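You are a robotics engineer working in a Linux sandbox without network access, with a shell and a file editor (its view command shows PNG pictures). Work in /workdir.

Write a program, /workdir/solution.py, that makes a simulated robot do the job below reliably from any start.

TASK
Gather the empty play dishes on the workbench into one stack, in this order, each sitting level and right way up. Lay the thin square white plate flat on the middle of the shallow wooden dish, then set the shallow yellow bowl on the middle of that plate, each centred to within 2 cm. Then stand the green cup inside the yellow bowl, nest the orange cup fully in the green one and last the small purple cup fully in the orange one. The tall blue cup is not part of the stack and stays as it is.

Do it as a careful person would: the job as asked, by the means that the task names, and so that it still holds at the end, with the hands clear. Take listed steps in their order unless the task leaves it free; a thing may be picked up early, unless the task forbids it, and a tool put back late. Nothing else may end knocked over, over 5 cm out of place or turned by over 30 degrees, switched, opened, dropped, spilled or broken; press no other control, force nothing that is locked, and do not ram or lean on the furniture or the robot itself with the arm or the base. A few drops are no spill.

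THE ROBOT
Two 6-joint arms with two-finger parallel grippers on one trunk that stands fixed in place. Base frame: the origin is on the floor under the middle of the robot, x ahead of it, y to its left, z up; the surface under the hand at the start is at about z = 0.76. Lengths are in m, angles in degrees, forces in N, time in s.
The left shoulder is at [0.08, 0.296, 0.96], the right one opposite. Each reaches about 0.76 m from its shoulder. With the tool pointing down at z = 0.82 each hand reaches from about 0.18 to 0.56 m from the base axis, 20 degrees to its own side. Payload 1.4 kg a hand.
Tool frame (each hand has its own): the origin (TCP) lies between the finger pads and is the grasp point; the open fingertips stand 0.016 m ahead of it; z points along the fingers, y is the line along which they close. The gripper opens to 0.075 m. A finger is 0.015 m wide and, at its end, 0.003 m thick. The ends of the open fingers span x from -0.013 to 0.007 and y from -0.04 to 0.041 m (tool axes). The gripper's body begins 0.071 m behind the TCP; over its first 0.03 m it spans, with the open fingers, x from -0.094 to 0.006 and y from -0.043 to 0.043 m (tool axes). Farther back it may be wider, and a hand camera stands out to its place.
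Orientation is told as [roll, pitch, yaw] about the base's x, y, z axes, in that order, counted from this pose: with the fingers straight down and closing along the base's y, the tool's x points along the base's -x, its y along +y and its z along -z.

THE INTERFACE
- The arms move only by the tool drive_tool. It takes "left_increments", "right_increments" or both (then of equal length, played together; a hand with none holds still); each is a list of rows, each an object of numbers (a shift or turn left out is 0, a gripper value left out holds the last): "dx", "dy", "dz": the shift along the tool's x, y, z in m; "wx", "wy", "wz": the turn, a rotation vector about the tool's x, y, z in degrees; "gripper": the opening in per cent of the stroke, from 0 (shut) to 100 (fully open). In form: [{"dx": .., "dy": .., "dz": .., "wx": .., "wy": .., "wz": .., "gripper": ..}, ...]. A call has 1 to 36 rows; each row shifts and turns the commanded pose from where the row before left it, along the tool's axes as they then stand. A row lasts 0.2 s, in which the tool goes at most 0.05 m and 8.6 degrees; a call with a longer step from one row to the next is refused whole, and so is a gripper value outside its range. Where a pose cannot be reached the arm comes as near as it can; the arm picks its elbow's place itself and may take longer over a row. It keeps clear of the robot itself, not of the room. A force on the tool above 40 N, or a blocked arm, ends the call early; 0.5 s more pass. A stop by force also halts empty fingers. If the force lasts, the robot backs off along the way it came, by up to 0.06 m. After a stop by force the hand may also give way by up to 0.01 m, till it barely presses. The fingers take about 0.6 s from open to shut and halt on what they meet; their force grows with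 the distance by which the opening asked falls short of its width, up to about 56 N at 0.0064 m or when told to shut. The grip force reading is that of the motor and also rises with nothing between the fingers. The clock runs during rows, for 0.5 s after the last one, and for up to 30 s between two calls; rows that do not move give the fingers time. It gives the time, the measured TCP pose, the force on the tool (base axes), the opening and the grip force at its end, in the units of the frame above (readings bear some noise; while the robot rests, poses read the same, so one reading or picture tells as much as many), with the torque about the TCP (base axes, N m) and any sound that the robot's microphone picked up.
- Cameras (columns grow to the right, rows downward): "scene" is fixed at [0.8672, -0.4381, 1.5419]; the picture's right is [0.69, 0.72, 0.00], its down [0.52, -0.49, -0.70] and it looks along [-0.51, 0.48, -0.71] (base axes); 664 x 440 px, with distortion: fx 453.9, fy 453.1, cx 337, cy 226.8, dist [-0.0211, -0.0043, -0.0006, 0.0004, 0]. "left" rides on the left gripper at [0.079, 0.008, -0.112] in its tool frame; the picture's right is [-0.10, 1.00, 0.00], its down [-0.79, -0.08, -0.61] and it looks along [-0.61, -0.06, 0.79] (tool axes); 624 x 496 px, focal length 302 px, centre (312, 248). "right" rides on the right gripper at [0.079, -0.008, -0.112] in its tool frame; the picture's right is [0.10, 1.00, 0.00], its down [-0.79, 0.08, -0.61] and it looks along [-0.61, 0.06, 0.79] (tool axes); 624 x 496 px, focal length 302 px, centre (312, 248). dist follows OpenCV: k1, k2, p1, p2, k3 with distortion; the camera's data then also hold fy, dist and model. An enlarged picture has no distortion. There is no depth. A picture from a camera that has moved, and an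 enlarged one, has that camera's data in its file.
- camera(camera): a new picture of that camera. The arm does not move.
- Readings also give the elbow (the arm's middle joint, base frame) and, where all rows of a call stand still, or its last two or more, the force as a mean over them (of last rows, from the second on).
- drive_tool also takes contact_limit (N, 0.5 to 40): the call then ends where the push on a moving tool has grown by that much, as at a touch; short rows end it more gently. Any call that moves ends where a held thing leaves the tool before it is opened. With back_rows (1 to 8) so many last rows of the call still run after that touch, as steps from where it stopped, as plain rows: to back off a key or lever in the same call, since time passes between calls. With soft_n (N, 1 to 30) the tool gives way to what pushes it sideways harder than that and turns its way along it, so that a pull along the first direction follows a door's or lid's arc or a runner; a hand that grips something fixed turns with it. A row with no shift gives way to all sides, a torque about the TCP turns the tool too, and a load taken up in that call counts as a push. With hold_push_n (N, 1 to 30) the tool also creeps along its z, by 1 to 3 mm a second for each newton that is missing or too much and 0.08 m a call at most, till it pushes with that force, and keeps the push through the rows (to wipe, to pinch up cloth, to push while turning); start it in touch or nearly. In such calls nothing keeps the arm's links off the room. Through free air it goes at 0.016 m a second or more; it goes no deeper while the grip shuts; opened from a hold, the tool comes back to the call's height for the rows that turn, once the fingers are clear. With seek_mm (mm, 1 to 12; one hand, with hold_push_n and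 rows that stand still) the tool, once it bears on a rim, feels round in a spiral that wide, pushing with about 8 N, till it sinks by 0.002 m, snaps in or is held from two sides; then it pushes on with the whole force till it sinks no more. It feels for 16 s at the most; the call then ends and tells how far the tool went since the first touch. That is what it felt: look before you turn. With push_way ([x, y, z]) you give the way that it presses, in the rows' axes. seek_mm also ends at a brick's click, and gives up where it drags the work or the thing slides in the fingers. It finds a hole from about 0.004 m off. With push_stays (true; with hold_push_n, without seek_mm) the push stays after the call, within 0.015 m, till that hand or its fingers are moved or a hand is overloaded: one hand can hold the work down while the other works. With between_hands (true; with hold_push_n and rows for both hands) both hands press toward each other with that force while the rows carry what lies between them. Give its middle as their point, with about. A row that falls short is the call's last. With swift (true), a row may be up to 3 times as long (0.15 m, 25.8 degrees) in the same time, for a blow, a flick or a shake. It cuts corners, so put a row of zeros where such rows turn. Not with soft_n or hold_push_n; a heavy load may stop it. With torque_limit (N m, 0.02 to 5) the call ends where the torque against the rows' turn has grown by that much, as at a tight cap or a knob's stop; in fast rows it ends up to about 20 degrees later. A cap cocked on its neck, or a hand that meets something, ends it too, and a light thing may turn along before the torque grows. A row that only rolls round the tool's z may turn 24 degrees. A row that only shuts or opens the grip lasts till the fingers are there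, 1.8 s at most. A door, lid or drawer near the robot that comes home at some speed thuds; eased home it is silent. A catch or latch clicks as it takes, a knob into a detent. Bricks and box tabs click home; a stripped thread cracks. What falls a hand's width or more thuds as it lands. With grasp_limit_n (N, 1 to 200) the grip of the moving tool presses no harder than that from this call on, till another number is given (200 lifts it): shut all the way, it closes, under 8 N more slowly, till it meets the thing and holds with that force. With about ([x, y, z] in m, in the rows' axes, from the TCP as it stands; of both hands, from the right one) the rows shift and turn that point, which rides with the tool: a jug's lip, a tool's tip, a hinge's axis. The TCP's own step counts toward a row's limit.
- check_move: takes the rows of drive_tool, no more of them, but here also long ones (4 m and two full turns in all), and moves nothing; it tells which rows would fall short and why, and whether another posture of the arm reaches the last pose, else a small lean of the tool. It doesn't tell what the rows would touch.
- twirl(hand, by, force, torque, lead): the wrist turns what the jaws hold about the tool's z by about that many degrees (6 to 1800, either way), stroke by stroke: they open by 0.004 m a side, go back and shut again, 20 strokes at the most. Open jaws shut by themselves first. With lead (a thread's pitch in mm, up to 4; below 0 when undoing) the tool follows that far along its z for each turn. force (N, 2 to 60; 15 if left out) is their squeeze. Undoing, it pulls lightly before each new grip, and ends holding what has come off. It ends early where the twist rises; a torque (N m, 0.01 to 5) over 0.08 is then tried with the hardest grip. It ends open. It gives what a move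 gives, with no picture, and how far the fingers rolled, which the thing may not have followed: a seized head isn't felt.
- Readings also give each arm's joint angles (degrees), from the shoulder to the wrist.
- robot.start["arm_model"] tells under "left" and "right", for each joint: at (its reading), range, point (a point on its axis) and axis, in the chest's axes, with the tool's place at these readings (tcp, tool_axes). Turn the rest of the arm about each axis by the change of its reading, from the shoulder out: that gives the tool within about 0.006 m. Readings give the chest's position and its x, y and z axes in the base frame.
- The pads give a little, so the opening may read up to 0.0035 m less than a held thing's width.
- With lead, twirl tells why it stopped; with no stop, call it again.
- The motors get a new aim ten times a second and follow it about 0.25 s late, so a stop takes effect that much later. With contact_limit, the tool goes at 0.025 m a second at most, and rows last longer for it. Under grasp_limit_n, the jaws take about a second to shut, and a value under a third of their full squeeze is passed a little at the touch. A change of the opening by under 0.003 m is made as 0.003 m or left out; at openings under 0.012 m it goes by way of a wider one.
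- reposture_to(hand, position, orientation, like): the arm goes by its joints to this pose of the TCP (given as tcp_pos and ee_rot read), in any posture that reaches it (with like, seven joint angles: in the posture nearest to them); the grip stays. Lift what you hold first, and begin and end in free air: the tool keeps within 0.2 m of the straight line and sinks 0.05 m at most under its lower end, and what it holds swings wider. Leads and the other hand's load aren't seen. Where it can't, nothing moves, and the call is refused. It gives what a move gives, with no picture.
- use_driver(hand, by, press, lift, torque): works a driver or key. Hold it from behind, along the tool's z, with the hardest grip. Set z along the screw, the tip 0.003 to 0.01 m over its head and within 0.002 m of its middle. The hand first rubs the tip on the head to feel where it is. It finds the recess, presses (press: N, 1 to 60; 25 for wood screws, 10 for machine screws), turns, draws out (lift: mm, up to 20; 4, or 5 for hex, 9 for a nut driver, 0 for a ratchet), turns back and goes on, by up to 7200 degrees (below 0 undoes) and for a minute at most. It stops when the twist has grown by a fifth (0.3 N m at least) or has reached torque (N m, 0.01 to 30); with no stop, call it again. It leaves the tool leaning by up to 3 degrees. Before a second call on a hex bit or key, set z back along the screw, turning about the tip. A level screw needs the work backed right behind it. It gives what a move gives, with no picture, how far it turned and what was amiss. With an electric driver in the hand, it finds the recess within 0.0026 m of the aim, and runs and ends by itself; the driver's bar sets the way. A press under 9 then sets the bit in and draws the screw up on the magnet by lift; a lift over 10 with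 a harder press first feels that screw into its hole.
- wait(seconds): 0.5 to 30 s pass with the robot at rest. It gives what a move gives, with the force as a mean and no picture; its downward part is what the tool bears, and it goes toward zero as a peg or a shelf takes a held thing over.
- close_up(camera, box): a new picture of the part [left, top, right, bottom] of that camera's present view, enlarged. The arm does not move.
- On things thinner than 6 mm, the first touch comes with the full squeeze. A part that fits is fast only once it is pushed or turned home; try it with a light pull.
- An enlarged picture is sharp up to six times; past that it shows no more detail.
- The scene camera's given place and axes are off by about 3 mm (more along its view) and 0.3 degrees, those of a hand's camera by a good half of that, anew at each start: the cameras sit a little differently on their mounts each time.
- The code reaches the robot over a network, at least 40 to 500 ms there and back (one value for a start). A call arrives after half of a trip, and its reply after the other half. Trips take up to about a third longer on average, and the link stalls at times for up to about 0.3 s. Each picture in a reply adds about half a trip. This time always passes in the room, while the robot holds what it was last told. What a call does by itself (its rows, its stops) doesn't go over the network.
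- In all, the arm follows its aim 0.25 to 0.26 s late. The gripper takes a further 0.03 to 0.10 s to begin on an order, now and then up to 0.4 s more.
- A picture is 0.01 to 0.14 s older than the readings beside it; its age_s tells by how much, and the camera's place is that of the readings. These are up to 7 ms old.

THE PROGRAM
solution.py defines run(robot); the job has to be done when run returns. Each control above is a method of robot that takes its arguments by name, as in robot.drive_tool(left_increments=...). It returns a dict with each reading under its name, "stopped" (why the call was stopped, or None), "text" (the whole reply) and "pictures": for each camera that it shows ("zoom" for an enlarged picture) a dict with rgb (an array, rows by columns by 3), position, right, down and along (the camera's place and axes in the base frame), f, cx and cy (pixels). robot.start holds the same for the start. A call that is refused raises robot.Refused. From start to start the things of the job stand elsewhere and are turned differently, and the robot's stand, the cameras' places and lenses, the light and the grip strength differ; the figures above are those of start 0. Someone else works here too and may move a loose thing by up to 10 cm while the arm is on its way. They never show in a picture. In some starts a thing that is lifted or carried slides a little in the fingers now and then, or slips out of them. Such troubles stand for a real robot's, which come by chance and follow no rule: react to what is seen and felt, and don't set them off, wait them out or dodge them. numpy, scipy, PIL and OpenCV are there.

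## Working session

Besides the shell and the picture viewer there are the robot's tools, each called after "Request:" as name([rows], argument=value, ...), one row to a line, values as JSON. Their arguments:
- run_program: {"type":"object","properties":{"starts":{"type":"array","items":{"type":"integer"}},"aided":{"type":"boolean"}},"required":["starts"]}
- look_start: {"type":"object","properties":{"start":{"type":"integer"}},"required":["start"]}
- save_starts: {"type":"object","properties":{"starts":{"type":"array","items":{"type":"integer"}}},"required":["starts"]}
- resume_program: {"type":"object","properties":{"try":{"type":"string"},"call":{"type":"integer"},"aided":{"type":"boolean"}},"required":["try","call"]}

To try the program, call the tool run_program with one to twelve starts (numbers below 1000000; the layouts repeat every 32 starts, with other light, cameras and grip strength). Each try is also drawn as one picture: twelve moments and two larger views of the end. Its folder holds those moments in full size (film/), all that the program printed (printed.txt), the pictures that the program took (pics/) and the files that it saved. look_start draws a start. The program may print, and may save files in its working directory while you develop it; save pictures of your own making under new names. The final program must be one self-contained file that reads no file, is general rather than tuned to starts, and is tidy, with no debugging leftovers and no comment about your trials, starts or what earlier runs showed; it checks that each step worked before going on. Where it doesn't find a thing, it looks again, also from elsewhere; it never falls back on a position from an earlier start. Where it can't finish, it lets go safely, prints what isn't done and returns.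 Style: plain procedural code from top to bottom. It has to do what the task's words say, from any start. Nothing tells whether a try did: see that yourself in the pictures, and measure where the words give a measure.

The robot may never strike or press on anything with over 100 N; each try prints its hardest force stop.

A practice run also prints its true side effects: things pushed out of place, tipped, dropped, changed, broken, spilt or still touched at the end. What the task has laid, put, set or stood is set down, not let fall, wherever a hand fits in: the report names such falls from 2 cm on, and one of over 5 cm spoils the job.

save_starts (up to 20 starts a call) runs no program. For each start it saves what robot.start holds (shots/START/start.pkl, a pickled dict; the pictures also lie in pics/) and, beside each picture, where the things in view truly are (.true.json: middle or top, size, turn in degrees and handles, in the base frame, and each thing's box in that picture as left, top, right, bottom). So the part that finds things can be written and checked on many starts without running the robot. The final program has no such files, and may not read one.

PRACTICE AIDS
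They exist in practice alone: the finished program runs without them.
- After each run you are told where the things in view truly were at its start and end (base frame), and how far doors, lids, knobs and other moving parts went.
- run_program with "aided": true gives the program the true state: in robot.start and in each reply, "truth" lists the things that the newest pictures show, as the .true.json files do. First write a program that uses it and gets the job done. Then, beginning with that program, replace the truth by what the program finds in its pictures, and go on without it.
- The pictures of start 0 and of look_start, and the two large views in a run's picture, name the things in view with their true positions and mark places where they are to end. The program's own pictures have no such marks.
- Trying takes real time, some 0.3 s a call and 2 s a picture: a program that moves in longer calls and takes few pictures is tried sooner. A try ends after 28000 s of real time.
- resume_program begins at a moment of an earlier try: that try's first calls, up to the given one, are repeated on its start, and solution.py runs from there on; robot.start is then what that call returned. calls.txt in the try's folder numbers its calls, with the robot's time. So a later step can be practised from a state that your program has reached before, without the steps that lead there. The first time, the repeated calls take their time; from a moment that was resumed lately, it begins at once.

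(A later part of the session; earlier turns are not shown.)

```bash
cd /workdir/dev; cat p1_head.py p2_vision.py
```

```text
"""Stack the play dishes: plate on the wooden dish, bowl on the plate, then the three cups."""
from types import SimpleNamespace

import cv2
import numpy as np
from scipy.spatial.transform import Rotation

# Lengths are in m.  A pose is a pair (position, rotation matrix) in the base frame.
# A piece's own frame has its origin in the middle of its underside, with z up.
UP = np.array([0.0, 0.0, 1.0])
BENCH = 0.76
PLATE_HALF, PLATE_THICK = 0.045, 0.004
DISH_RIM, DISH_HEIGHT, DISH_FLOOR = 0.063, 0.012, 0.004
WALL, FLOOR = 0.002, 0.004
BOX_HEIGHT = 0.092
# The vessels: rim radius, foot radius and height, and their number of flat sides.
ROUND = {"bowl": (0.0525, 0.0363, 0.041), "green": (0.0399, 0.0355, 0.060),
         "orange": (0.0349, 0.031, 0.056), "purple": (0.0293, 0.0255, 0.052),
         "blue": (0.037, 0.028, 0.100)}
SIDES = {"bowl": 20, "green": 16, "orange": 16, "purple": 16, "blue": 16}
# Lowest hue, highest hue and least saturation, once the bench's wood is balanced to WOOD.
HUES = {"bowl": (35, 58, 0.64), "green": (70, 150, 0.40), "orange": (-6, 23, 0.66),
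        "purple": (245, 335, 0.28), "blue": (205, 255, 0.2), "box": (100, 205, 0.07),
        "dish": (23, 41, 0.3)}
WOOD = np.array([1.0, 0.745, 0.47])
SQUARE = np.array([[1.0, 1, 0], [-1, 1, 0], [-1, -1, 0], [1, -1, 0]])
ORDER = ["dish", "plate", "bowl", "green", "orange", "purple"]
# Height of each piece's underside in the finished stack.
SEATS = dict(zip(ORDER, BENCH + np.cumsum([0, DISH_FLOOR, PLATE_THICK, 0.0095, FLOOR, FLOOR])))
# At first the plate lies on the blue cup.
PERCH = BENCH + ROUND["blue"][2]
CUPS, NESTED = ORDER[3:], ORDER[4:]
# The green cup's foot is wider than the bowl's floor.  It rests in the sloping wall, where it can swivel
# about a point this high on its axis.
SWIVEL = 0.014
# How far the cups may lean (degrees) before they are straightened, by the cup that is on top.
MOST_LEAN = {"green": 4.0, "orange": 3.5, "purple": 5.0}
AREA = (0.1, 0.8, -0.75, 0.75)
WORKPLACE = np.mgrid[0.3:0.66:0.05, -0.4:0.56:0.05, BENCH:BENCH + 0.11:0.1].reshape(3, -1).T
MOST_TRIES = 7
# The effort (see there) beyond which a hand leaves the stacking of a vessel to the other one.
RELAY = 5.0
# A place on the bench that both hands reach with ease.
MIDDLE = np.array([0.38, 0, BENCH]), np.eye(3)

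# The arms: shoulder places, link lengths and joint ranges (degrees).
SHOULDERS = {"left": np.array([0.06, 0.3, 0.96]), "right": np.array([0.06, -0.3, 0.96])}
SHOULDER, UPPER_ARM, FOREARM, WRIST, HAND, HAND_OFFSET = 0.02, 0.264, 0.2522, 0.0741, 0.166, 0.0443
ELBOW_OFFSET = 13.76
LOWEST = np.array([-120.0, -85, 28, -87, -87, -116])
HIGHEST = np.array([120.0, 116, 172, 87, 87, 116])
FRICTION = np.array([0.13, 0.7, 0.3, 0.2, 0.25, 0.25])
DOWN = np.diag([-1.0, 1.0, -1.0])
CAMERA = np.array([0.079, 0.0, -0.112])
STROKE, TIP, PINCH_OPENING, LAY_OPENING = 0.075, 0.016, 0.03, 0.05
# Cuts through a finger, from its tip back: z, least x, greatest x and thickness (tool axes).
FINGER = [(0.016, -0.005, 0.007, 0.003), (-0.008, -0.019, 0.007, 0.007), (-0.035, -0.04, 0.007, 0.016),
          (-0.05, -0.065, 0.007, 0.022), (-0.075, -0.094, 0.007, 0.022)]


class Trouble(Exception):
    """A step did not go as it should."""


# ---------------------------------------------------------------- geometry

def unit(v):
    return v / np.maximum(np.linalg.norm(v, axis=-1, keepdims=True), 1e-9)


def turn(rotvec):
    return Rotation.from_rotvec(rotvec).as_matrix()


def rotvec_of(R):
    return Rotation.from_matrix(R).as_rotvec()


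def degrees_between(Ra, Rb):
    return np.degrees(np.linalg.norm(rotvec_of(Ra.T @ Rb)))


def compose(a, b):
    return a[0] + a[1] @ b[0], a[1] @ b[1]


def shifted(pose, shift):
    return pose[0] + shift, pose[1]


def inverse(a):
    return -a[1].T @ a[0], a[1].T


def placed(pose, points):
    return pose[0] + points @ pose[1].T


def upright(x, y, z, yaw=0.0):
    return np.array([x, y, z], float), turn(yaw * UP)


def yaw_of(R):
    return np.arctan2(R[1, 0] - R[0, 1], R[0, 0] + R[1, 1])


def tilt_of(R):
    return np.degrees(np.arccos(np.clip(R[2, 2], -1, 1)))


def levelling(axis, way=UP):
    """The smallest rotation that makes this axis point up, or another way."""
    return turn(unit(np.cross(axis, way)) * np.arccos(np.clip(axis @ way, -1, 1)))


def ring(count):
    angles = np.arange(count) * 2 * np.pi / count
    return np.stack([np.cos(angles), np.sin(angles), 0 * angles], 1)


def corners(kind):
    """Corner points of a piece in its own frame, the upper ones first."""
    if kind == "plate":
        return np.vstack([PLATE_HALF * SQUARE + PLATE_THICK * UP, PLATE_HALF * SQUARE])
    if kind == "dish":
        arc = np.radians([0, 30, 60, 90])
        quarter = DISH_RIM - 0.019 + 0.019 * np.stack([np.cos(arc), np.sin(arc)], 1)
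        quarter = np.c_[quarter, np.zeros(4)]
        rim = np.vstack([quarter @ turn(k * np.pi / 2 * UP).T for k in range(4)])
        return np.vstack([rim + (DISH_HEIGHT - 0.001) * UP, rim])
    rim, foot, height = ROUND[kind]
    return np.vstack([rim * ring(SIDES[kind]) + height * UP, foot * ring(SIDES[kind])])


# ---------------------------------------------------------------- pictures

def colour_gain(picture, otherwise):
    """Gains of the colour channels that give the bench's wood its usual colour."""
    image = cv2.blur(picture["rgb"].astype(np.float32) / 255, (5, 5))
    wood = (abs(cv2.cvtColor(image, cv2.COLOR_RGB2HSV) - [31, 0.54, 0.58]) < [8, 0.16, 0.33]).all(2)
    if wood.mean() < 0.08:
        return otherwise
    return WOOD / np.median(image[wood] / image[wood][:, :1], 0)


def make_view(picture, gain):
    """A picture as a colour-balanced pinhole view."""
    rgb, f = picture["rgb"], picture["f"]
    if "dist" in picture:
        lens = np.array([[f, 0, picture["cx"]], [0, picture.get("fy", f), picture["cy"]], [0, 0, 1]])
        ideal = np.array([[f, 0, picture["cx"]], [0, f, picture["cy"]], [0, 0, 1]])
        rgb = cv2.undistort(rgb, lens, np.array(picture["dist"], float), None, ideal)
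    image = cv2.GaussianBlur((rgb * gain / 255).astype(np.float32), (0, 0), 0.8)
    axes = np.array([picture["right"], picture["down"], picture["along"]], float)
    return {"pos": np.array(picture["position"], float), "axes": Rotation.from_matrix(axes).as_matrix(),
            "f": f, "centre": np.array([picture["cx"], picture["cy"]]) - 0.5, "image": image,
            "hsv": cv2.cvtColor(image, cv2.COLOR_RGB2HSV), "free": np.ones(image.shape[:2], np.float32)}


def project(view, points):
    local = (points - view["pos"]) @ view["axes"].T
    return view["centre"] + view["f"] * local[..., :2] / np.maximum(local[..., 2:], 0.01)


def sample(image, pixels):
    """Interpolated image values at an array of pixels; zero outside the picture."""
    grid = pixels.reshape(-1, pixels.shape[-2], 2).astype(np.float32)
    values = cv2.remap(image, grid[..., 0], grid[..., 1], cv2.INTER_LINEAR)
    return values.reshape(pixels.shape[:-1] + image.shape[2:])


def colour_mask(view, kind):
    hue, saturation, value = cv2.split(view["hsv"])
    if kind == "plate":
        pale = saturation < np.clip(0.7 - 0.55 * value, 0.33, 0.44)
        mask = pale & (value > 0.2) & ((saturation < 0.15) | (hue < 90))
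    else:
        low, high, least = HUES[kind]
        off = abs((hue - (low + high) / 2 + 180) % 360 - 180)
        mask = (off < (high - low) / 2) & (saturation > least) & (value > 0.03)
    if kind == "orange":
        # Where glare fills the red channel, orange turns paler and towards yellow.
        mask |= (value > 0.95) & (hue < 33) & (saturation > 0.57)
    if kind == "box":
        mask &= colour_mask(view, "green") == 0
    return mask.astype(np.float32)


def face_mask(view, pose):
    """What has the very colour that the middle of the plate's face shows."""
    spots = placed(pose, np.vstack([0.01 * ring(8), 0.02 * ring(16)]))
    colour = np.median(sample(view["image"], project(view, spots[None]))[0], 0)
    return (abs(view["image"] - colour).max(2) < 0.1 * colour.max()).astype(np.float32)


def hidden(view, points, others):
    """Which points lie behind one of the other pieces, given as (kind, pose), or deep in the
    bowl, whose glow changes their colour."""
    result = np.zeros(len(points), bool)
    for kind, (p, R) in others:
        start, ray = (points - p) @ R, (view["pos"] - points) @ R
        if kind == "plate":
            t = (PLATE_THICK / 2 - start[:, 2]) / (ray[:, 2] + 1e-9)
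            hit = start + t[:, None] * ray
            result |= (t > 0.005) & (t < 1) & (abs(hit[:, :2]).max(1) < PLATE_HALF + 0.003)
        elif kind in ROUND:
            rim, foot, height = ROUND[kind]
            flare = (rim - foot) / height
            radius = foot + 0.0005 + flare * start[:, 2]
            a = (ray[:, :2] ** 2).sum(1) - (flare * ray[:, 2]) ** 2 + 1e-12
            b = (start[:, :2] * ray[:, :2]).sum(1) - radius * flare * ray[:, 2]
            square = b * b - a * ((start[:, :2] ** 2).sum(1) - radius ** 2)
            for sign in (1, -1):
                t = (-b + sign * np.sqrt(np.maximum(square, 0))) / a
                z = start[:, 2] + t * ray[:, 2]
                result |= (square > 0) & (t > 0) & (t < 1) & (z > -0.001) & (z < height + 0.001)
            floor = start - start[:, 2:] / (ray[:, 2:] + 1e-9) * ray
            result |= (start[:, 2] < -0.003) & (ray[:, 2] > 0) & (np.hypot(*floor[:, :2].T) < foot)
            if kind == "bowl":
                result |= (abs(start[:, 2] - 0.016) < 0.014) & (np.hypot(*start[:, :2].T) < radius + 0.003)
    return result


def outline(view, kind, pose, others, top_only=False):
    """Visible sample points on a piece's edges, with their outward directions in the picture,
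    the width in pixels of the bright rim band (zero on the silhouette) and their weights."""
    local = corners(kind)
    n = len(local) // 2
    points = placed(pose, local[:n] if top_only else local)
    hull = cv2.convexHull(project(view, points).astype(np.float32), returnPoints=False)[:, 0]
    pairs = [] if kind == "dish" else list(zip(hull, np.roll(hull, -1)))
    edges = [(points[a], points[b], 0.0, 1.0 if kind == "plate" or max(a, b) < n else 0.4) for a, b in pairs]
    if kind != "plate" and (view["pos"] - points[0]) @ pose[1][:, 2] > 0.01:
        band = 0.0035 if kind == "dish" else WALL
        middle = points if kind == "dish" else placed(pose, local - WALL / 2 * np.vstack([ring(n), ring(n)]))
        edges += [(middle[a], middle[(a + 1) % n], band, 1.0) for a in range(n)
                  if (a, (a + 1) % n) not in pairs and ((a + 1) % n, a) not in pairs]
    rows = []
    for a, b, band, weight in edges:
        along = np.diff(project(view, np.array([a, b])), axis=0)[0]
        count = int(np.clip(np.linalg.norm(along) / 4, 1, 60))
        normal = unit(np.array([along[1], -along[0]]))
        across = band * unit(np.cross(b - a, pose[1][:, 2]))
        width = abs((project(view, a + across) - project(view, a)) @ normal)
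        traits = [*normal, max(width, 1.5) if band else 0, weight, weight / (1 + count / 10)]
        rows += [[*(a + t * (b - a)), *traits] for t in (np.arange(count) + 0.5) / count]
    rows = np.array(rows)
    seen = sample(view["free"], project(view, rows[None, :, :3]))[0] > 0.99
    rows = rows[seen & ~hidden(view, rows[:, :3], others)]
    return rows[:, :3], rows[:, 3:5], rows[:, 5], rows[:, 6:].T, len(rows) / len(seen)


def find_edges(view, mask, pixels, normals, widths, reach, by_colour, faintest):
    """How far along its normal each sample's edge lies, and whether one was found."""
    steps = np.arange(-reach, reach + 0.01, 0.5)

    def profile(image, shift):
        offsets = steps[None, :] + np.reshape(shift, (-1, 1))
        return sample(image, pixels[:, None] + offsets[..., None] * normals[:, None])

    image = view["image"]
    inside = sum(profile(mask, -k) for k in (1.5, 3, 4.5)) / 3
    outside = sum(profile(mask, k) for k in (1.5, 3, 4.5)) / 3
    if by_colour:
        score = inside - outside - 0.3
    else:
        before, after = profile(image, -0.9), profile(image, 0.9)
        brightness = np.linalg.norm(after + before, axis=2).mean(1, keepdims=True)
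        change = np.linalg.norm(after - before, axis=2) / (brightness + 0.1)
        belongs = np.maximum(inside, profile(mask, -8))
        score = 4 * np.sqrt(change) * (belongs > 0.3) * (1 - 0.5 * outside) - 0.4
    light = np.log(image.sum(2) + 0.08)
    side = widths / 2 + 1.2
    crest = (profile(light, -widths / 5) + profile(light, widths / 5)) / 2
    falls = np.array([crest - profile(light, -side), crest - profile(light, side)])
    ridge = np.sqrt(np.maximum(falls, 0)).sum(0) * (profile(mask, 0) + inside + outside > 0.5) - faintest
    score = np.where(widths[:, None] > 0, ridge, score)
    score = cv2.GaussianBlur(score, (5, 1), 1.0, borderType=cv2.BORDER_REPLICATE)
    best = np.argmax(score * (1 - 0.4 * (steps / reach) ** 2), 1)
    rows, at = np.arange(len(pixels)), np.clip(best, 1, len(steps) - 2)
    left, peak, right = score[rows, at - 1], score[rows, at], score[rows, at + 1]
    shift = np.clip((right - left) / np.maximum(2 * (2 * peak - left - right), 1e-6), -1, 1)
    return steps[at] + 0.5 * shift, (peak > 0) & (best == at)


def refine(view, mask, kind, pose, prior, spread, others, stages, top_only=False):
    """Fit a pose to the picture's edges.  spread holds the six deviations (base axes) expected
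    from the prior pose.  Returns the pose, the share of edge points that agree and the share seen."""
    p, R = pose
    agree = seen = 0.0
    # The dish's rim has to stand out from the grain of the bench.
    faintest = 0.65 if kind == "dish" else 0.22
    for reach, by_colour in stages:
        points, normals, widths, (weights, trust), seen = outline(view, kind, (p, R), others, top_only)
        if len(points) < 10:
            return (p, R), 0.0, seen
        offsets, found = find_edges(view, mask, project(view, points), normals, widths, reach, by_colour, faintest)
        local = (points - view["pos"]) @ view["axes"].T
        depth = local[:, 2:]
        slope = (np.c_[normals, -(normals * local[:, :2]).sum(1) / depth[:, 0]] * view["f"] / depth) @ view["axes"]
        jacobian = np.c_[slope, np.cross(points - p, slope)]
        drift = np.r_[p - prior[0], rotvec_of(R @ prior[1].T)]
        step = np.zeros(6)
        for scale in (1, 0.5, 0.3, 0.25, 0.25):
            w = found * trust / (1 + ((offsets - jacobian @ step) / max(0.6, scale * reach)) ** 2)
            normal = jacobian.T @ (jacobian * w[:, None]) + np.diag(spread ** -2.0)
            step = np.linalg.solve(normal, jacobian.T @ (w * offsets) - drift / spread ** 2)
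        p, R = p + step[:3], turn(step[3:]) @ R
        misfit = (offsets - jacobian @ step) / max(1.2, 0.0007 * view["f"] / depth.mean())
        agree = np.average(found / (1 + misfit ** 4), weights=weights)
    return (p, R), agree, seen


def agreement(result):
    return result[1]


def fit(view, kind, prior, spread, others=(), start=None):
    """The pose of a piece near the prior (or near start), with the two shares of refine."""
    shift, rise, lean, spin = spread
    spread = np.array([shift, shift, rise, *np.radians([lean, lean, spin])])
    start, mask = start or prior, colour_mask(view, kind)
    if kind == "dish":
        view = dict(view, free=view["free"] * (colour_mask(view, "box") + colour_mask(view, "green") == 0))
    size = view["f"] / np.linalg.norm(start[0] - view["pos"])
    reach = float(np.clip(round(0.007 * size), 4, 22))
    coarse = [(reach, True), (reach, True), (max(4, reach // 2), True), (max(4, reach // 3), True)]
    fine = [(max(3, reach // 3), False), (3, False), (3, False), (2.5, False)]
    pose = refine(view, mask, kind, start, prior, spread, others, coarse)[0]
    results = [refine(view, mask, kind, start, prior, spread, others, fine[:1] + fine)] if kind in ROUND else []
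    for phase in np.arange(3) * 2 * np.pi / 3 / SIDES[kind] if kind in ROUND else [0.0]:
        spun = turn(phase * UP)
        results.append(refine(view, mask, kind, (pose[0], pose[1] @ spun), (prior[0], prior[1] @ spun),
                              spread, others, fine))
    from_above = unit(view["pos"] - pose[0]) @ pose[1][:, 2] > 0.35
    if kind == "plate" and from_above and rise < 0.005:
        results.append(refine(view, mask, kind, pose, prior, spread, others, fine, top_only=True))
    elif kind == "plate" and from_above:
        face = mask * face_mask(view, pose)
        pose = refine(view, face, kind, start, prior, spread, others, coarse, top_only=True)[0]
        results.append(refine(view, face, kind, pose, prior, spread, others, fine))
    return max(results, key=agreement)


def best_fit(view, kind, prior, spread, others, starts):
    return max((fit(view, kind, prior, spread, others, start) for start in [prior] + starts), key=agreement)


def best_of(scores, poses, count, apart=0.03):
    """The best few poses that lie well apart."""
    picks = []
    places = np.array([pose[0] for pose in poses])
    scores = np.array(scores, float)
    while len(picks) < count and scores.max() > 0:
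        i = scores.argmax()
        picks.append((poses[i], scores[i]))
        scores[np.linalg.norm(places - places[i], axis=1) < apart] = 0
    return picks


def search_colour(view, kind, z, area, rotations, count):
    """Places at height z within area (x, x, y, y) where a piece's silhouette matches its colour."""
    mask = colour_mask(view, kind) * view["free"]
    local = corners(kind)
    x, y = np.meshgrid(np.arange(area[0], area[1], 0.004), np.arange(area[2], area[3], 0.004))
    grid = np.stack([x, y, z + 0 * x], -1)
    filled = sample(cv2.blur(mask, (9, 9)), project(view, grid + rotations[0] @ local.mean(0)))
    grid = grid[filled > 0.15][:30000]
    if not len(grid):
        return []
    scores = []
    for R in rotations:
        pixels = project(view, grid[:, None] + local @ R.T)
        centre = pixels.mean(1, keepdims=True)
        if kind == "plate":
            rim = np.concatenate([pixels[:, :4] * t + np.roll(pixels[:, :4], 1, 1) * (1 - t)
                                  for t in (0, 0.25, 0.5, 0.75)], 1)
        else:
            rim = np.take_along_axis(pixels, np.argmax(pixels @ ring(14)[:, :2].T, 1)[..., None], 1)
        rings = ((0.4, 0.3), (0.7, 0.35), (0.88, 0.35), (1.15, -0.5), (1.35, -0.5))
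        scores.append(sum(w * sample(mask, centre + k * (rim - centre)).mean(1) for k, w in rings))
    poses = [(p, rotations[i]) for p, i in zip(grid, np.argmax(scores, 0))]
    return best_of(np.max(scores, 0), poses, count)


def search_across(view, group, others, reach, count):
    """Poses for the first of a group of pieces, (kind, pose), that shift the group's outlines onto
    their colours: as if the pieces had been shifted, and as if the camera had been turned."""
    p, R = group[0][1]
    distance = np.linalg.norm(p - view["pos"])
    ray = (p - view["pos"]) / distance
    across = unit(np.cross(ray, view["axes"][1]))
    a, b = np.meshgrid(*[np.arange(-reach, reach, 0.002)] * 2)
    shifts = a.reshape(-1, 1) * across + b.reshape(-1, 1) * np.cross(ray, across)
    turns = turn(np.cross(ray, shifts) / distance)
    scores = np.zeros(len(shifts))
    for kind, pose in group:
        points, normals, widths, _, _ = outline(view, kind, pose, [other for other in others if other[0] != kind])
        if (widths == 0).any():
            mask = cv2.blur(colour_mask(view, kind), (3, 3))
            pixels = project(view, view["pos"] + np.einsum("kij,nj->kni", turns, points[widths == 0] - view["pos"]))
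            step = 0.003 * view["f"] / distance * normals[widths == 0]
            contrast = (sample(mask, pixels - step) - sample(mask, pixels + step)) * sample(view["free"], pixels)
            scores += contrast.sum(1) / (len(points) + 30)
    picks = best_of(scores, list(zip(p + shifts, turns @ R)), count, 0.008)
    return [pose for pose, _ in picks] + [(pose[0], R) for pose, _ in picks[:1]]


def search_dish(view, area, count):
    """Places on the bench where four bright ridges on wood form the dish's square."""
    cell = 0.002
    x, y = np.meshgrid(np.arange(area[0] - 0.1, area[1] + 0.1, cell), np.arange(area[2] - 0.1, area[3] + 0.1, cell))
    pixels = project(view, np.stack([x, y, BENCH + DISH_HEIGHT + 0 * x], -1))
    light = np.log(sample(cv2.GaussianBlur(view["image"].sum(2), (0, 0), 0.5), pixels) + 0.08)
    light = cv2.GaussianBlur(light, (0, 0), 0.8)
    wood = cv2.erode(sample(colour_mask(view, "dish") * view["free"], pixels), np.ones((3, 3)))
    xx, xy, yy = (cv2.Sobel(light, cv2.CV_32F, i, 2 - i) / 4 for i in (2, 1, 0))
    yaws = np.radians(np.arange(0, 90, 3))
    scores = []
    for yaw in yaws:
        sides = []
        for k in range(4):
            c, s = np.cos(yaw + k * np.pi / 2), np.sin(yaw + k * np.pi / 2)
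            ridge = np.clip(-(c * c * xx + 2 * c * s * xy + s * s * yy) / 0.025, -0.2, 1) * wood
            total = np.zeros_like(ridge)
            for t in np.linspace(-0.045, 0.045, 12):
                dx, dy = round((DISH_RIM * c - t * s) / cell), round((DISH_RIM * s + t * c) / cell)
                total += np.roll(ridge, (-dy, -dx), (0, 1))
            sides.append(total / 12)
        scores.append(np.sort(sides, 0)[:3].mean(0))
    score, yaw = np.max(scores, 0), yaws[np.argmax(scores, 0)]
    keep = (score > 0.1) & (score == cv2.dilate(score, np.ones((5, 5))))
    keep &= (x > area[0]) & (x < area[1]) & (y > area[2]) & (y < area[3])
    poses = [upright(a, b, BENCH, c) for a, b, c in zip(x[keep], y[keep], yaw[keep])]
    return best_of(score[keep], poses, count) if poses else []


def search(view, kind, z, area, count=1):
    """Candidate poses, with scores, of a piece that stands level at height z."""
    if kind == "dish":
        return search_dish(view, area, count)
    yaws = np.radians(np.arange(0, 90, 10)) if kind == "plate" else [0.0]
    return search_colour(view, kind, z, area, [turn(yaw * UP) for yaw in yaws], count)


def find_box(view, near):
    """The teal box next to a place, as a block (pose, half sizes), or None."""
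    mask = cv2.morphologyEx(colour_mask(view, "box"), cv2.MORPH_CLOSE, np.ones((7, 7)))
    x, y = np.meshgrid(near[0] + np.arange(-0.32, 0.32, 0.01), near[1] + np.arange(-0.32, 0.32, 0.01))
    top = sample(mask, project(view, np.stack([x, y, BENCH + BOX_HEIGHT + 0 * x], -1))) > 0.5
    count, labels = cv2.connectedComponents(cv2.morphologyEx(top.astype(np.uint8), cv2.MORPH_OPEN, np.ones((5, 5))))
    parts = [np.stack([x[labels == i], y[labels == i]], 1) for i in range(1, count)]
    if not parts:
        return None
    part = max(parts, key=lambda part: len(part) / np.linalg.norm(part.mean(0) - near[:2]) ** 2)
    middle, size, angle = cv2.minAreaRect(part.astype(np.float32))
    return upright(*middle, BENCH, np.radians(angle)), np.r_[np.array(size) / 2 + 0.015, BOX_HEIGHT]
```

```bash
cd /workdir/dev; cat p3_arm.py p4_look.py
```

```text
# ---------------------------------------------------------------- the arms

def joints_for(hand, p, R):
    """Joint angles for one or many tool poses; the arm comes out straight where it is too short."""
    x, z = R[..., 0], R[..., 2]
    wrist = p - HAND_OFFSET * x - HAND * z - SHOULDERS[hand]
    swing = np.arctan2(wrist[..., 1], wrist[..., 0])
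    out = np.stack([np.cos(swing), np.sin(swing), 0 * swing], -1)
    pitch = np.arctan2(-(z * out).sum(-1), -z[..., 2]) + np.pi
    far = (wrist * out).sum(-1) - SHOULDER - WRIST * np.sin(pitch)
    high = wrist[..., 2] - WRIST * np.cos(pitch)
    cosine = (far ** 2 + high ** 2 - UPPER_ARM ** 2 - FOREARM ** 2) / (2 * UPPER_ARM * FOREARM)
    bend = np.arccos(np.clip(cosine, -1, np.cos(np.radians(LOWEST[2] - ELBOW_OFFSET))))
    lift = np.arctan2(far, high) - np.arctan2(FOREARM * np.sin(bend), UPPER_ARM + FOREARM * np.cos(bend))
    elbow = bend + np.radians(ELBOW_OFFSET)
    sway = np.arcsin(np.clip((z * np.cross(UP, out)).sum(-1), -1, 1))
    unrolled = np.cos(pitch)[..., None] * out - np.sin(pitch)[..., None] * UP
    roll = np.arctan2((np.cross(unrolled, x) * z).sum(-1), (unrolled * x).sum(-1))
    return np.degrees(np.stack([swing, lift, elbow, pitch - lift - elbow, sway, roll], -1))


def arm_at(hand, joints):
    """The tool's pose at these joint angles, and the places of shoulder, elbow and the two wrist joints."""
    swing, lift, elbow, flex, sway, roll = np.moveaxis(np.radians(joints)[..., None], -2, 0)
    out = np.concatenate([np.cos(swing), np.sin(swing), 0 * swing], -1)

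    def way(angle):
        return np.sin(angle) * out + np.cos(angle) * UP

    pitch = lift + elbow + flex
    links = np.cumsum([SHOULDERS[hand] + SHOULDER * out, UPPER_ARM * way(lift),
                       FOREARM * way(lift + elbow - np.radians(ELBOW_OFFSET)), WRIST * way(pitch)], 0)
    z = np.cos(sway) * way(pitch) + np.sin(sway) * np.cross(UP, out)
    x = np.cos(roll) * way(pitch + np.pi / 2) + np.sin(roll) * np.cross(z, way(pitch + np.pi / 2))
    return (links[3] + HAND_OFFSET * x + HAND * z, np.stack([x, np.cross(z, x), z], -1)), links


def arm_balls(hand, p, R, opening):
    """Centres and radii of balls that fill the fingers, the hand with its camera and the forearm."""
    finger = [(0.001, 0.0015, 0.011, 0.006), (-0.002, 0.0025, 0.0, 0.009), (-0.008, 0.004, -0.015, 0.014),
              (-0.004, 0.008, -0.035, 0.012), (-0.028, 0.008, -0.035, 0.012), (-0.005, 0.011, -0.058, 0.014),
              (-0.035, 0.011, -0.058, 0.014), (-0.06, 0.011, -0.06, 0.014), (-0.082, 0.011, -0.068, 0.014)]
    balls = [(x, side * (opening / 2 + y), z, r) for side in (1, -1) for x, y, z, r in finger]
    balls += [(x, y, -0.09, 0.021) for x in (-0.075, -0.044, -0.013) for y in (-0.027, 0.027)]
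    balls += [(-0.044, 0, -0.125, 0.036), (-0.044, 0, -0.166, 0.045),
              (0.01, 0, -0.125, 0.015), (0.045, 0, -0.125, 0.015), (0.085, 0, -0.12, 0.025)]
    balls = np.array(balls)
    _, elbow, wrist, _ = arm_at(hand, joints_for(hand, p, R))[1]
    forearm = [wrist + t * (elbow - wrist) for t in (0, 0.2, 0.4, 0.6, 0.8, 1)]
    centres = [p[..., None, :] + np.einsum("...ij,nj->...ni", R, balls[:, :3]), np.stack(forearm, -2)]
    return np.concatenate(centres, -2), np.r_[balls[:, 3], [0.045] * len(forearm)]


def arm_shape(hand, pose, opening):
    """Centres and radii of balls that cover a whole arm, the fingers' first."""
    centres, radii = arm_balls(hand, *pose, opening)
    shoulder, elbow, wrist, _ = arm_at(hand, joints_for(hand, *pose))[1]
    return np.vstack([centres, np.linspace(shoulder, elbow, 6), wrist]), np.r_[radii, [0.045] * 6, 0.065]


def screened(job, hand, pose, points):
    """How many of these points an arm at this pose would hide from the scene camera."""
    centres, radii = arm_shape(hand, pose, 0.0)
    rays, offsets = unit(job.eye - points)[:, None], centres[None] - points[:, None]
    close = np.linalg.norm(np.cross(offsets, rays), axis=2) < radii + 0.005
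    return (close & ((offsets * rays).sum(2) > 0)).any(1).sum()


def gaps(job, centres, radii, ignore=()):
    """The least distance of these balls from the bench, the robot's stand, the box and the pieces."""
    solids = [(kind in ROUND, pose, corners(kind).max(0)) for kind, pose in job.things.items() if kind not in ignore]
    solids += [(False, upright(0.03, 0, BENCH), np.array([0.11, 0.445, 0.085]))]
    solids += [(True, upright(x, y, BENCH), np.array([0.05, 0.05, 0.23])) for x, y, _ in SHOULDERS.values()]
    solids += [(False, *job.box)] if job.box else []
    nearest = centres[..., 2] - BENCH + 0.005
    for is_round, (p, R), size in solids:
        local = (centres - p) @ R
        if is_round:
            aside = np.maximum(np.linalg.norm(local[..., :2], axis=-1) - size[0], 0)
        else:
            aside = np.linalg.norm(np.maximum(abs(local[..., :2]) - size[:2], 0), axis=-1)
        nearest = np.minimum(nearest, np.hypot(aside, np.maximum(abs(local[..., 2] - size[2] / 2) - size[2] / 2, 0)))
    return (nearest - radii).min(-1)


def leeway(job, hand, pose):
    """How far each joint is from its stops at a tool pose: 0 at a stop, 1 or more at ease."""
    joints = joints_for(hand, *as_read(job, hand, pose))
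    return np.minimum(joints - LOWEST, HIGHEST - joints) / [20, 20, 60, 24, 20, 25]


def effort(job, hand, pose, opening, ignore=()):
    """How awkward tool poses are: 0 for easy ones, 1000 or more for those that won't do.
    Ways of holding the hand that were already tried on the present piece count against them."""
    room = leeway(job, hand, pose)
    gap = gaps(job, *arm_balls(hand, *pose, opening), ignore)
    strain = (np.clip(1 - room, 0, 1) ** 2 * [3, 3, 11, 6, 4, 3]).sum(-1) + 4 * np.clip(1 - gap / 0.035, 0, 1) ** 2
    strain += sum(np.exp(5 * ((pose[1] * R).sum((-1, -2)) - 3)) for R in job.tried[job.kind])
    return strain + 1000 * ((room < 0.12).any(-1) | (gap < 0.006))


def read_pose(job, hand):
    turned = Rotation.from_euler("xyz", job.now[hand + "_ee_rot"], degrees=True)
    return np.array(job.now[hand + "_tcp_pos"], float), turned.as_matrix() @ DOWN


def tool(job, hand):
    """The tool's pose: its reading, corrected by the error that the cameras last showed."""
    (p, R), (shift, lean) = read_pose(job, hand), job.error[hand]
    return p + shift, lean @ R


def as_read(job, hand, pose):
    """What the readings show when the tool truly is at this pose."""
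    shift, lean = job.error[hand]
    return pose[0] - shift, lean.T @ pose[1]


def correct(job, hand, true_pose):
    p, R = read_pose(job, hand)
    job.error[hand] = true_pose[0] - p, true_pose[1] @ R.T


def send(job, hand, rows, **options):
    job.active = hand
    try:
        reply = job.robot.drive_tool(**{hand + "_increments": rows}, **options)
    except job.robot.Refused as refusal:
        raise Trouble(f"a move of the {hand} arm was refused: {refusal}") from refusal
    job.now.update(reply)
    if reply["stopped"]:
        raise Trouble(f"the {hand} arm was stopped: {reply['stopped']}")


def drive(job, hand, poses, step, opening=None):
    """Move the tool through the poses in straight lines, by at most step in a row.  Friction leaves
    each joint behind its aim, so the aims lead the way by that much."""
    p, R = read_pose(job, hand)
    resting = joints_for(hand, p, R)
    aims = [resting + job.lead[hand]]
    for pose in poses:
        goal, facing = as_read(job, hand, pose)
        twist = rotvec_of(R.T @ facing)
        count = int(max(np.linalg.norm(goal - p) / step, np.linalg.norm(twist) / min(5 * step, 0.1))) + 1
        for t in np.arange(1, count + 1) / count:
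            joints = joints_for(hand, p + t * (goal - p), R @ turn(t * twist))
            moving = abs(joints - resting) > 0.1
            job.lead[hand] = np.where(moving, FRICTION * np.sign(joints - resting), job.lead[hand])
            resting = np.where(moving, joints, resting)
            aims.append(joints + job.lead[hand])
        p, R = goal, facing
    way = list(zip(*arm_at(hand, np.array(aims))[0]))
    rows = []
    for before, after in zip(way, way[1:]):
        move, turned = compose(inverse(before), after)
        values = np.r_[move, np.degrees(rotvec_of(turned))].tolist()
        rows.append(dict(zip(("dx", "dy", "dz", "wx", "wy", "wz"), values)))
    if opening is not None:
        rows[0]["gripper"] = 100 * opening / STROKE
    for first in range(0, len(rows), 35):
        last = min(first + 35, len(rows))
        send(job, hand, rows[first:last] + [{"dx": 0.0}])
        if np.linalg.norm(read_pose(job, hand)[0] - way[last][0]) > 0.04:
            raise Trouble(f"the {hand} arm cannot follow its way")


def reach(job, hand, pose, step=0.008, within=0.0015):
    """Go straight to a pose and make up for what the soft joints leave short."""
    if leeway(job, hand, pose).min() < 0.04:
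        raise Trouble(f"the {hand} arm would come to its limits")
    for _ in range(5):
        p, R = tool(job, hand)
        if np.linalg.norm(p - pose[0]) < within and degrees_between(R, pose[1]) < 1.5:
            return
        drive(job, hand, [pose], step)
    if np.linalg.norm(tool(job, hand)[0] - pose[0]) > max(0.006, within):
        raise Trouble(f"the {hand} arm falls short of its aim")


def touch_down(job, hand):
    """Sink until the soft arm is held up by what it carries."""
    for _ in range(4):
        goal = shifted(tool(job, hand), -0.009 * UP)
        drive(job, hand, [goal], 0.003)
        if tool(job, hand)[0][2] - goal[0][2] > 0.0045:
            job.lead[hand] = job.lead[hand] + joints_for(hand, *goal) - joints_for(hand, *tool(job, hand))
            return
    raise Trouble(f"the {hand} hand feels nothing under its load")


def grip(job, hand, *openings, force=200):
    rows = [{"gripper": 100 * opening / STROKE} for opening in openings]
    send(job, hand, rows + [{"dx": 0.0}], grasp_limit_n=force)


def travel(job, hand, goal, opening=None):
    """Go to a pose along an even change of the joints, high enough to clear everything.
    A vessel in the hand stays level on the way."""
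    shift, lean = job.error[hand]
    ends = read_pose(job, hand), as_read(job, hand, goal)
    first, last = (np.clip(joints_for(hand, *pose), LOWEST + 2, HIGHEST - 2) for pose in ends)
    count = int(max(abs(last - first).max() / 4, np.linalg.norm(ends[1][0] - ends[0][0]) / 0.015)) + 2
    p, R = arm_at(hand, np.linspace(first, last, count))[0]
    held = job.held if job.held is not None and job.held.hand == hand else None
    if held and held.kind != "plate":
        R = np.array([levelling(S @ held.pose[1][:, 2], lean.T @ UP) @ S for S in R])
    width = max(job.now[hand + "_opening"], opening or 0)
    clearance = 0.025 if held else 0.045
    ways = []
    for height in np.arange(p[:, 2].min(), 1.05, 0.01).tolist() or [0]:
        joints = joints_for(hand, np.c_[p[:, :2], np.maximum(p[:, 2], height)], R)
        places, facings = arm_at(hand, np.clip(joints, LOWEST + 2, HIGHEST - 2))[0]
        way = places + shift, lean @ facings
        gap = gaps(job, *arm_balls(hand, *way, width))
        if held:
            load = way[0][:, None] + np.einsum("kij,nj->kni", way[1], placed(held.pose, corners(held.kind)))
            gap = np.minimum(gap, gaps(job, load, 0.0))
        ways.append((min(gap.min(), clearance), -height, way))
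        if gap.min() >= clearance:
            break
    way = max(ways, key=lambda way: way[:2])[2]
    drive(job, hand, list(zip(*way)) + [goal], 0.018 if held else 0.025, opening)


def park(job, hand):
    """Take an empty hand up and round to its own side, until the scene camera sees the bench past it."""
    side = np.sign(SHOULDERS[hand][1])
    poses = [arm_at(hand, np.array([side * swing, 0, 85, 70, 0, 0]))[0] for swing in (45, 60, 75, 90, 105)]
    pose = min(poses, key=lambda pose: screened(job, hand, pose, WORKPLACE))
    if np.linalg.norm(tool(job, hand)[0] - pose[0]) > 0.04:
        travel(job, hand, pose)


def stand_by(job):
    """Swing the loaded hand to a place over the bench from which it does not hide the stack."""
    held, hand = job.held, job.held.hand
    joints = joints_for(hand, *shifted(held.taken, 0.06 * UP))
    stack = job.things["dish"][0] + np.vstack([radius * ring(12) for radius in (0.03, 0.07, 0.12)])
    places = []
    for swing in range(-70, 71, 10):
        pose = arm_at(hand, joints + [swing, 0, 0, 0, 0, 0])[0]
        load = compose(pose, held.pose)
        cost = screened(job, hand, pose, stack) + effort(job, hand, pose, 0.0) + abs(swing) / 30
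        cost += 100 * (gaps(job, placed(load, corners(held.kind)), 0.0) < 0.025)
        places.append((cost + 100 * (swing != 0) * (load[0][0] < 0.35 or abs(load[0][1]) > 0.45), pose))
    travel(job, hand, min(places, key=lambda place: place[0])[1])


def make_room(job, hand):
    for other in SHOULDERS:
        if other != hand:
            park(job, other)


# ---------------------------------------------------------------- looking

def cover(view, points, margin):
    """Mark what lies behind the hull of these points as not to be trusted."""
    if ((points - view["pos"]) @ view["axes"][2]).min() > 0.01:
        hull = cv2.convexHull(np.clip(project(view, points), -5000, 5000).astype(np.int32))
        cv2.fillConvexPoly(view["free"], hull, 0)
        cv2.polylines(view["free"], [hull], True, 0, 2 * margin)


def cover_hand(job, view, hand, margin):
    pose = tool(job, hand)
    half = job.now[hand + "_opening"] / 2
    for side in (1, -1):
        cuts = [[(x, side * (half + y), z) for x in (low, high) for y in (0, thick)] for z, low, high, thick in FINGER]
        for near, far in zip(cuts, cuts[1:]):
            cover(view, placed(pose, np.array(near + far)), margin)
    body = [(x, y, z) for x in (-0.094, 0.007) for y in (-0.05, 0.05) for z in (-0.071, -0.1)]
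    cover(view, placed(pose, np.array(body)), margin)


def hand_view(job, hand):
    """A new picture of a hand's camera."""
    job.now.update(job.robot.camera(camera=hand))
    picture = job.now["pictures"][hand]
    job.gain[hand] = colour_gain(picture, job.gain[hand])
    view = make_view(picture, job.gain[hand])
    shift, lean = job.error[hand]
    p = read_pose(job, hand)[0]
    view["pos"] = p + shift + lean @ (view["pos"] - p)
    view["axes"] = view["axes"] @ lean.T
    cover_hand(job, view, hand, 6)
    return view


def scene_view(job, around=None):
    """A new picture of the scene camera, enlarged around a place if one is given."""
    if around is None:
        job.now.update(job.robot.camera(camera="scene"))
        job.scene = view = make_view(job.now["pictures"]["scene"], job.gain["scene"])
    else:
        size = np.array(job.scene["free"].shape[::-1])
        half = size / size[1] * 0.11 * job.scene["f"] / np.linalg.norm(around - job.eye)
        middle = np.clip(project(job.scene, around), half, size - half)
        job.now.update(job.robot.close_up(camera="scene", box=np.r_[middle - half, middle + half].astype(int).tolist()))
        view = make_view(job.now["pictures"]["zoom"], job.gain["scene"])
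    for hand in SHOULDERS:
        cover_hand(job, view, hand, int(0.004 * view["f"]))
        centres, radii = arm_shape(hand, tool(job, hand), 0.0)
        for centre, radius in zip(centres[18:], radii[18:]):
            cover(view, centre + radius * ring(12) @ view["axes"], int(0.004 * view["f"]))
    return view


def occluders(job, kind):
    others = {other: pose for other, pose in job.things.items() if other != kind}
    if job.held is not None and job.held.kind != kind:
        others[job.held.kind] = compose(tool(job, job.held.hand), job.held.pose)
    return list(others.items())


def near(p, distance):
    return p[0] - distance, p[0] + distance, p[1] - distance, p[1] + distance


def convincing(agree, seen, least_seen=0.3):
    return seen > least_seen and agree > 0.55


def check_hold(job, view):
    """Measure where the held vessel sits in the fingers, in which it may have slid or swung."""
    held = job.held
    hand_pose, others = tool(job, held.hand), occluders(job, held.kind)
    expected, pads = compose(hand_pose, held.pose), placed(hand_pose, 0.01 * UP)
    best = expected, 0.0, 0.0
    for swing in np.radians([0, 8, -8, 16, -16, 26, -26]):
        if best[1] < 0.85:
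            swung = compose((pads, turn(swing * hand_pose[1][:, 1])), shifted(expected, -pads))
            best = max(best, fit(view, held.kind, swung, (0.004, 0.004, 5, 10), others), key=agreement)
    if held.measured:
        firm = fit(view, held.kind, expected, (0.0004, 0.0004, 0.3, 0.5), others)
        best = firm if firm[1] > best[1] - 0.08 else best
    pose, agree, seen = best
    if not convincing(agree, seen, 0.2):
        raise Trouble(f"the {held.kind} is not in the fingers")
    held.pose, held.measured = compose(inverse(hand_pose), pose), True


def sight(job, hand, kind, wide):
    """Look at a standing piece with the hand's camera.  How it seems shifted and tilted tells
    how far the hand is from its reading."""
    view = hand_view(job, hand)
    if job.held is not None:
        check_hold(job, view)
    known, others = job.things[kind], occluders(job, kind)
    spread = (0.012, 0.012, 3, 5) if wide else (0.001, 0.003, 0.5, 0.5) if kind == "plate" else (0.004, 0.003, 1.5, 5)
    group = [(kind, known)] + [(other, pose) for other, pose in job.things.items()
                               if other not in (kind, "dish") and np.linalg.norm((pose[0] - known[0])[:2]) < 0.03]
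    fits = []
    for start in [known] + (search_across(view, group, others, 0.04, 3) if wide else []):
        move = compose(start, inverse(known))
        moved = [(other, compose(move, pose) if other in job.things else pose) for other, pose in others]
        fits.append(fit(view, kind, known, spread, moved, start))
    pose, agree, seen = max(fits, key=agreement)
    sure = convincing(agree, seen) if wide else agree > 0.45 and seen > 0.15
    if not sure or np.linalg.norm(pose[0] - known[0]) > 0.04:
        raise Trouble(f"the {kind} is not where it was")
    if kind in ROUND:
        job.things[kind] = known = known[0], levelling(pose[1][:, 2], known[1][:, 2]) @ pose[1]
    correct(job, hand, compose(known, compose(inverse(pose), tool(job, hand))))


def plausible(view, kind, pose):
    """Whether a plate up in the air has the blue cup under it, and a dish is not just the edge of the box."""
    if pose[0][2] == PERCH:
        axis = pose[0] - np.linspace(0.01, 0.09, 17)[:, None] * UP
        axis = axis[~hidden(view, axis, [("plate", pose)])]
        return len(axis) < 3 or sample(colour_mask(view, "blue"), project(view, axis[None])).mean() > 0.3
    floor = project(view, placed(pose, 0.035 * ring(16))[None])
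    return kind != "dish" or sample(colour_mask(view, "box"), floor).mean() < 0.5


def pick_out(job, view, kind):
    """Search a whole picture for a piece that stands level where such a piece may stand."""
    places = [(PERCH if kind == "plate" else BENCH, AREA)]
    if kind != "dish" and "dish" in job.things:
        places += [(SEATS[kind], near(job.things["dish"][0], 0.04))]
    best = 0.0, None
    for z, area in places:
        for start, score in search(view, kind, z, area, 6):
            by_obstacle = gaps(job, np.r_[start[0][:2], BENCH + 0.08][None], 0.0, job.things) < 0.02
            if score < 0.2 or by_obstacle or not plausible(view, kind, start):
                continue
            close = scene_view(job, start[0] + 0.02 * UP) if view is job.scene else view
            pose, agree, seen = fit(close, kind, start, (0.01, 0.001, 0.3, 15), occluders(job, kind))
            if convincing(agree, seen, 0.4) and agree > best[0]:
                best = agree, upright(*pose[0][:2], z, yaw_of(pose[1]))
            if best[0] > 0.8:
                return best[1]
    return best[1]


def find(job, kind):
    """Search for a piece with the scene camera and then with the hands' cameras from several places."""
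    job.things.pop(kind, None)
    pose = pick_out(job, job.scene, kind)
    for hand in SHOULDERS:
        for swing in (-40, -10, 25):
            if pose is None and job.held is None:
                make_room(job, hand)
                joints = np.array([swing * np.sign(SHOULDERS[hand][1]), 5, 82, 84, 0, 0])
                travel(job, hand, arm_at(hand, joints)[0], STROKE)
                pose = pick_out(job, hand_view(job, hand), kind)
    if pose is None:
        raise Trouble(f"the {kind} is not found")
    job.things[kind] = pose
```

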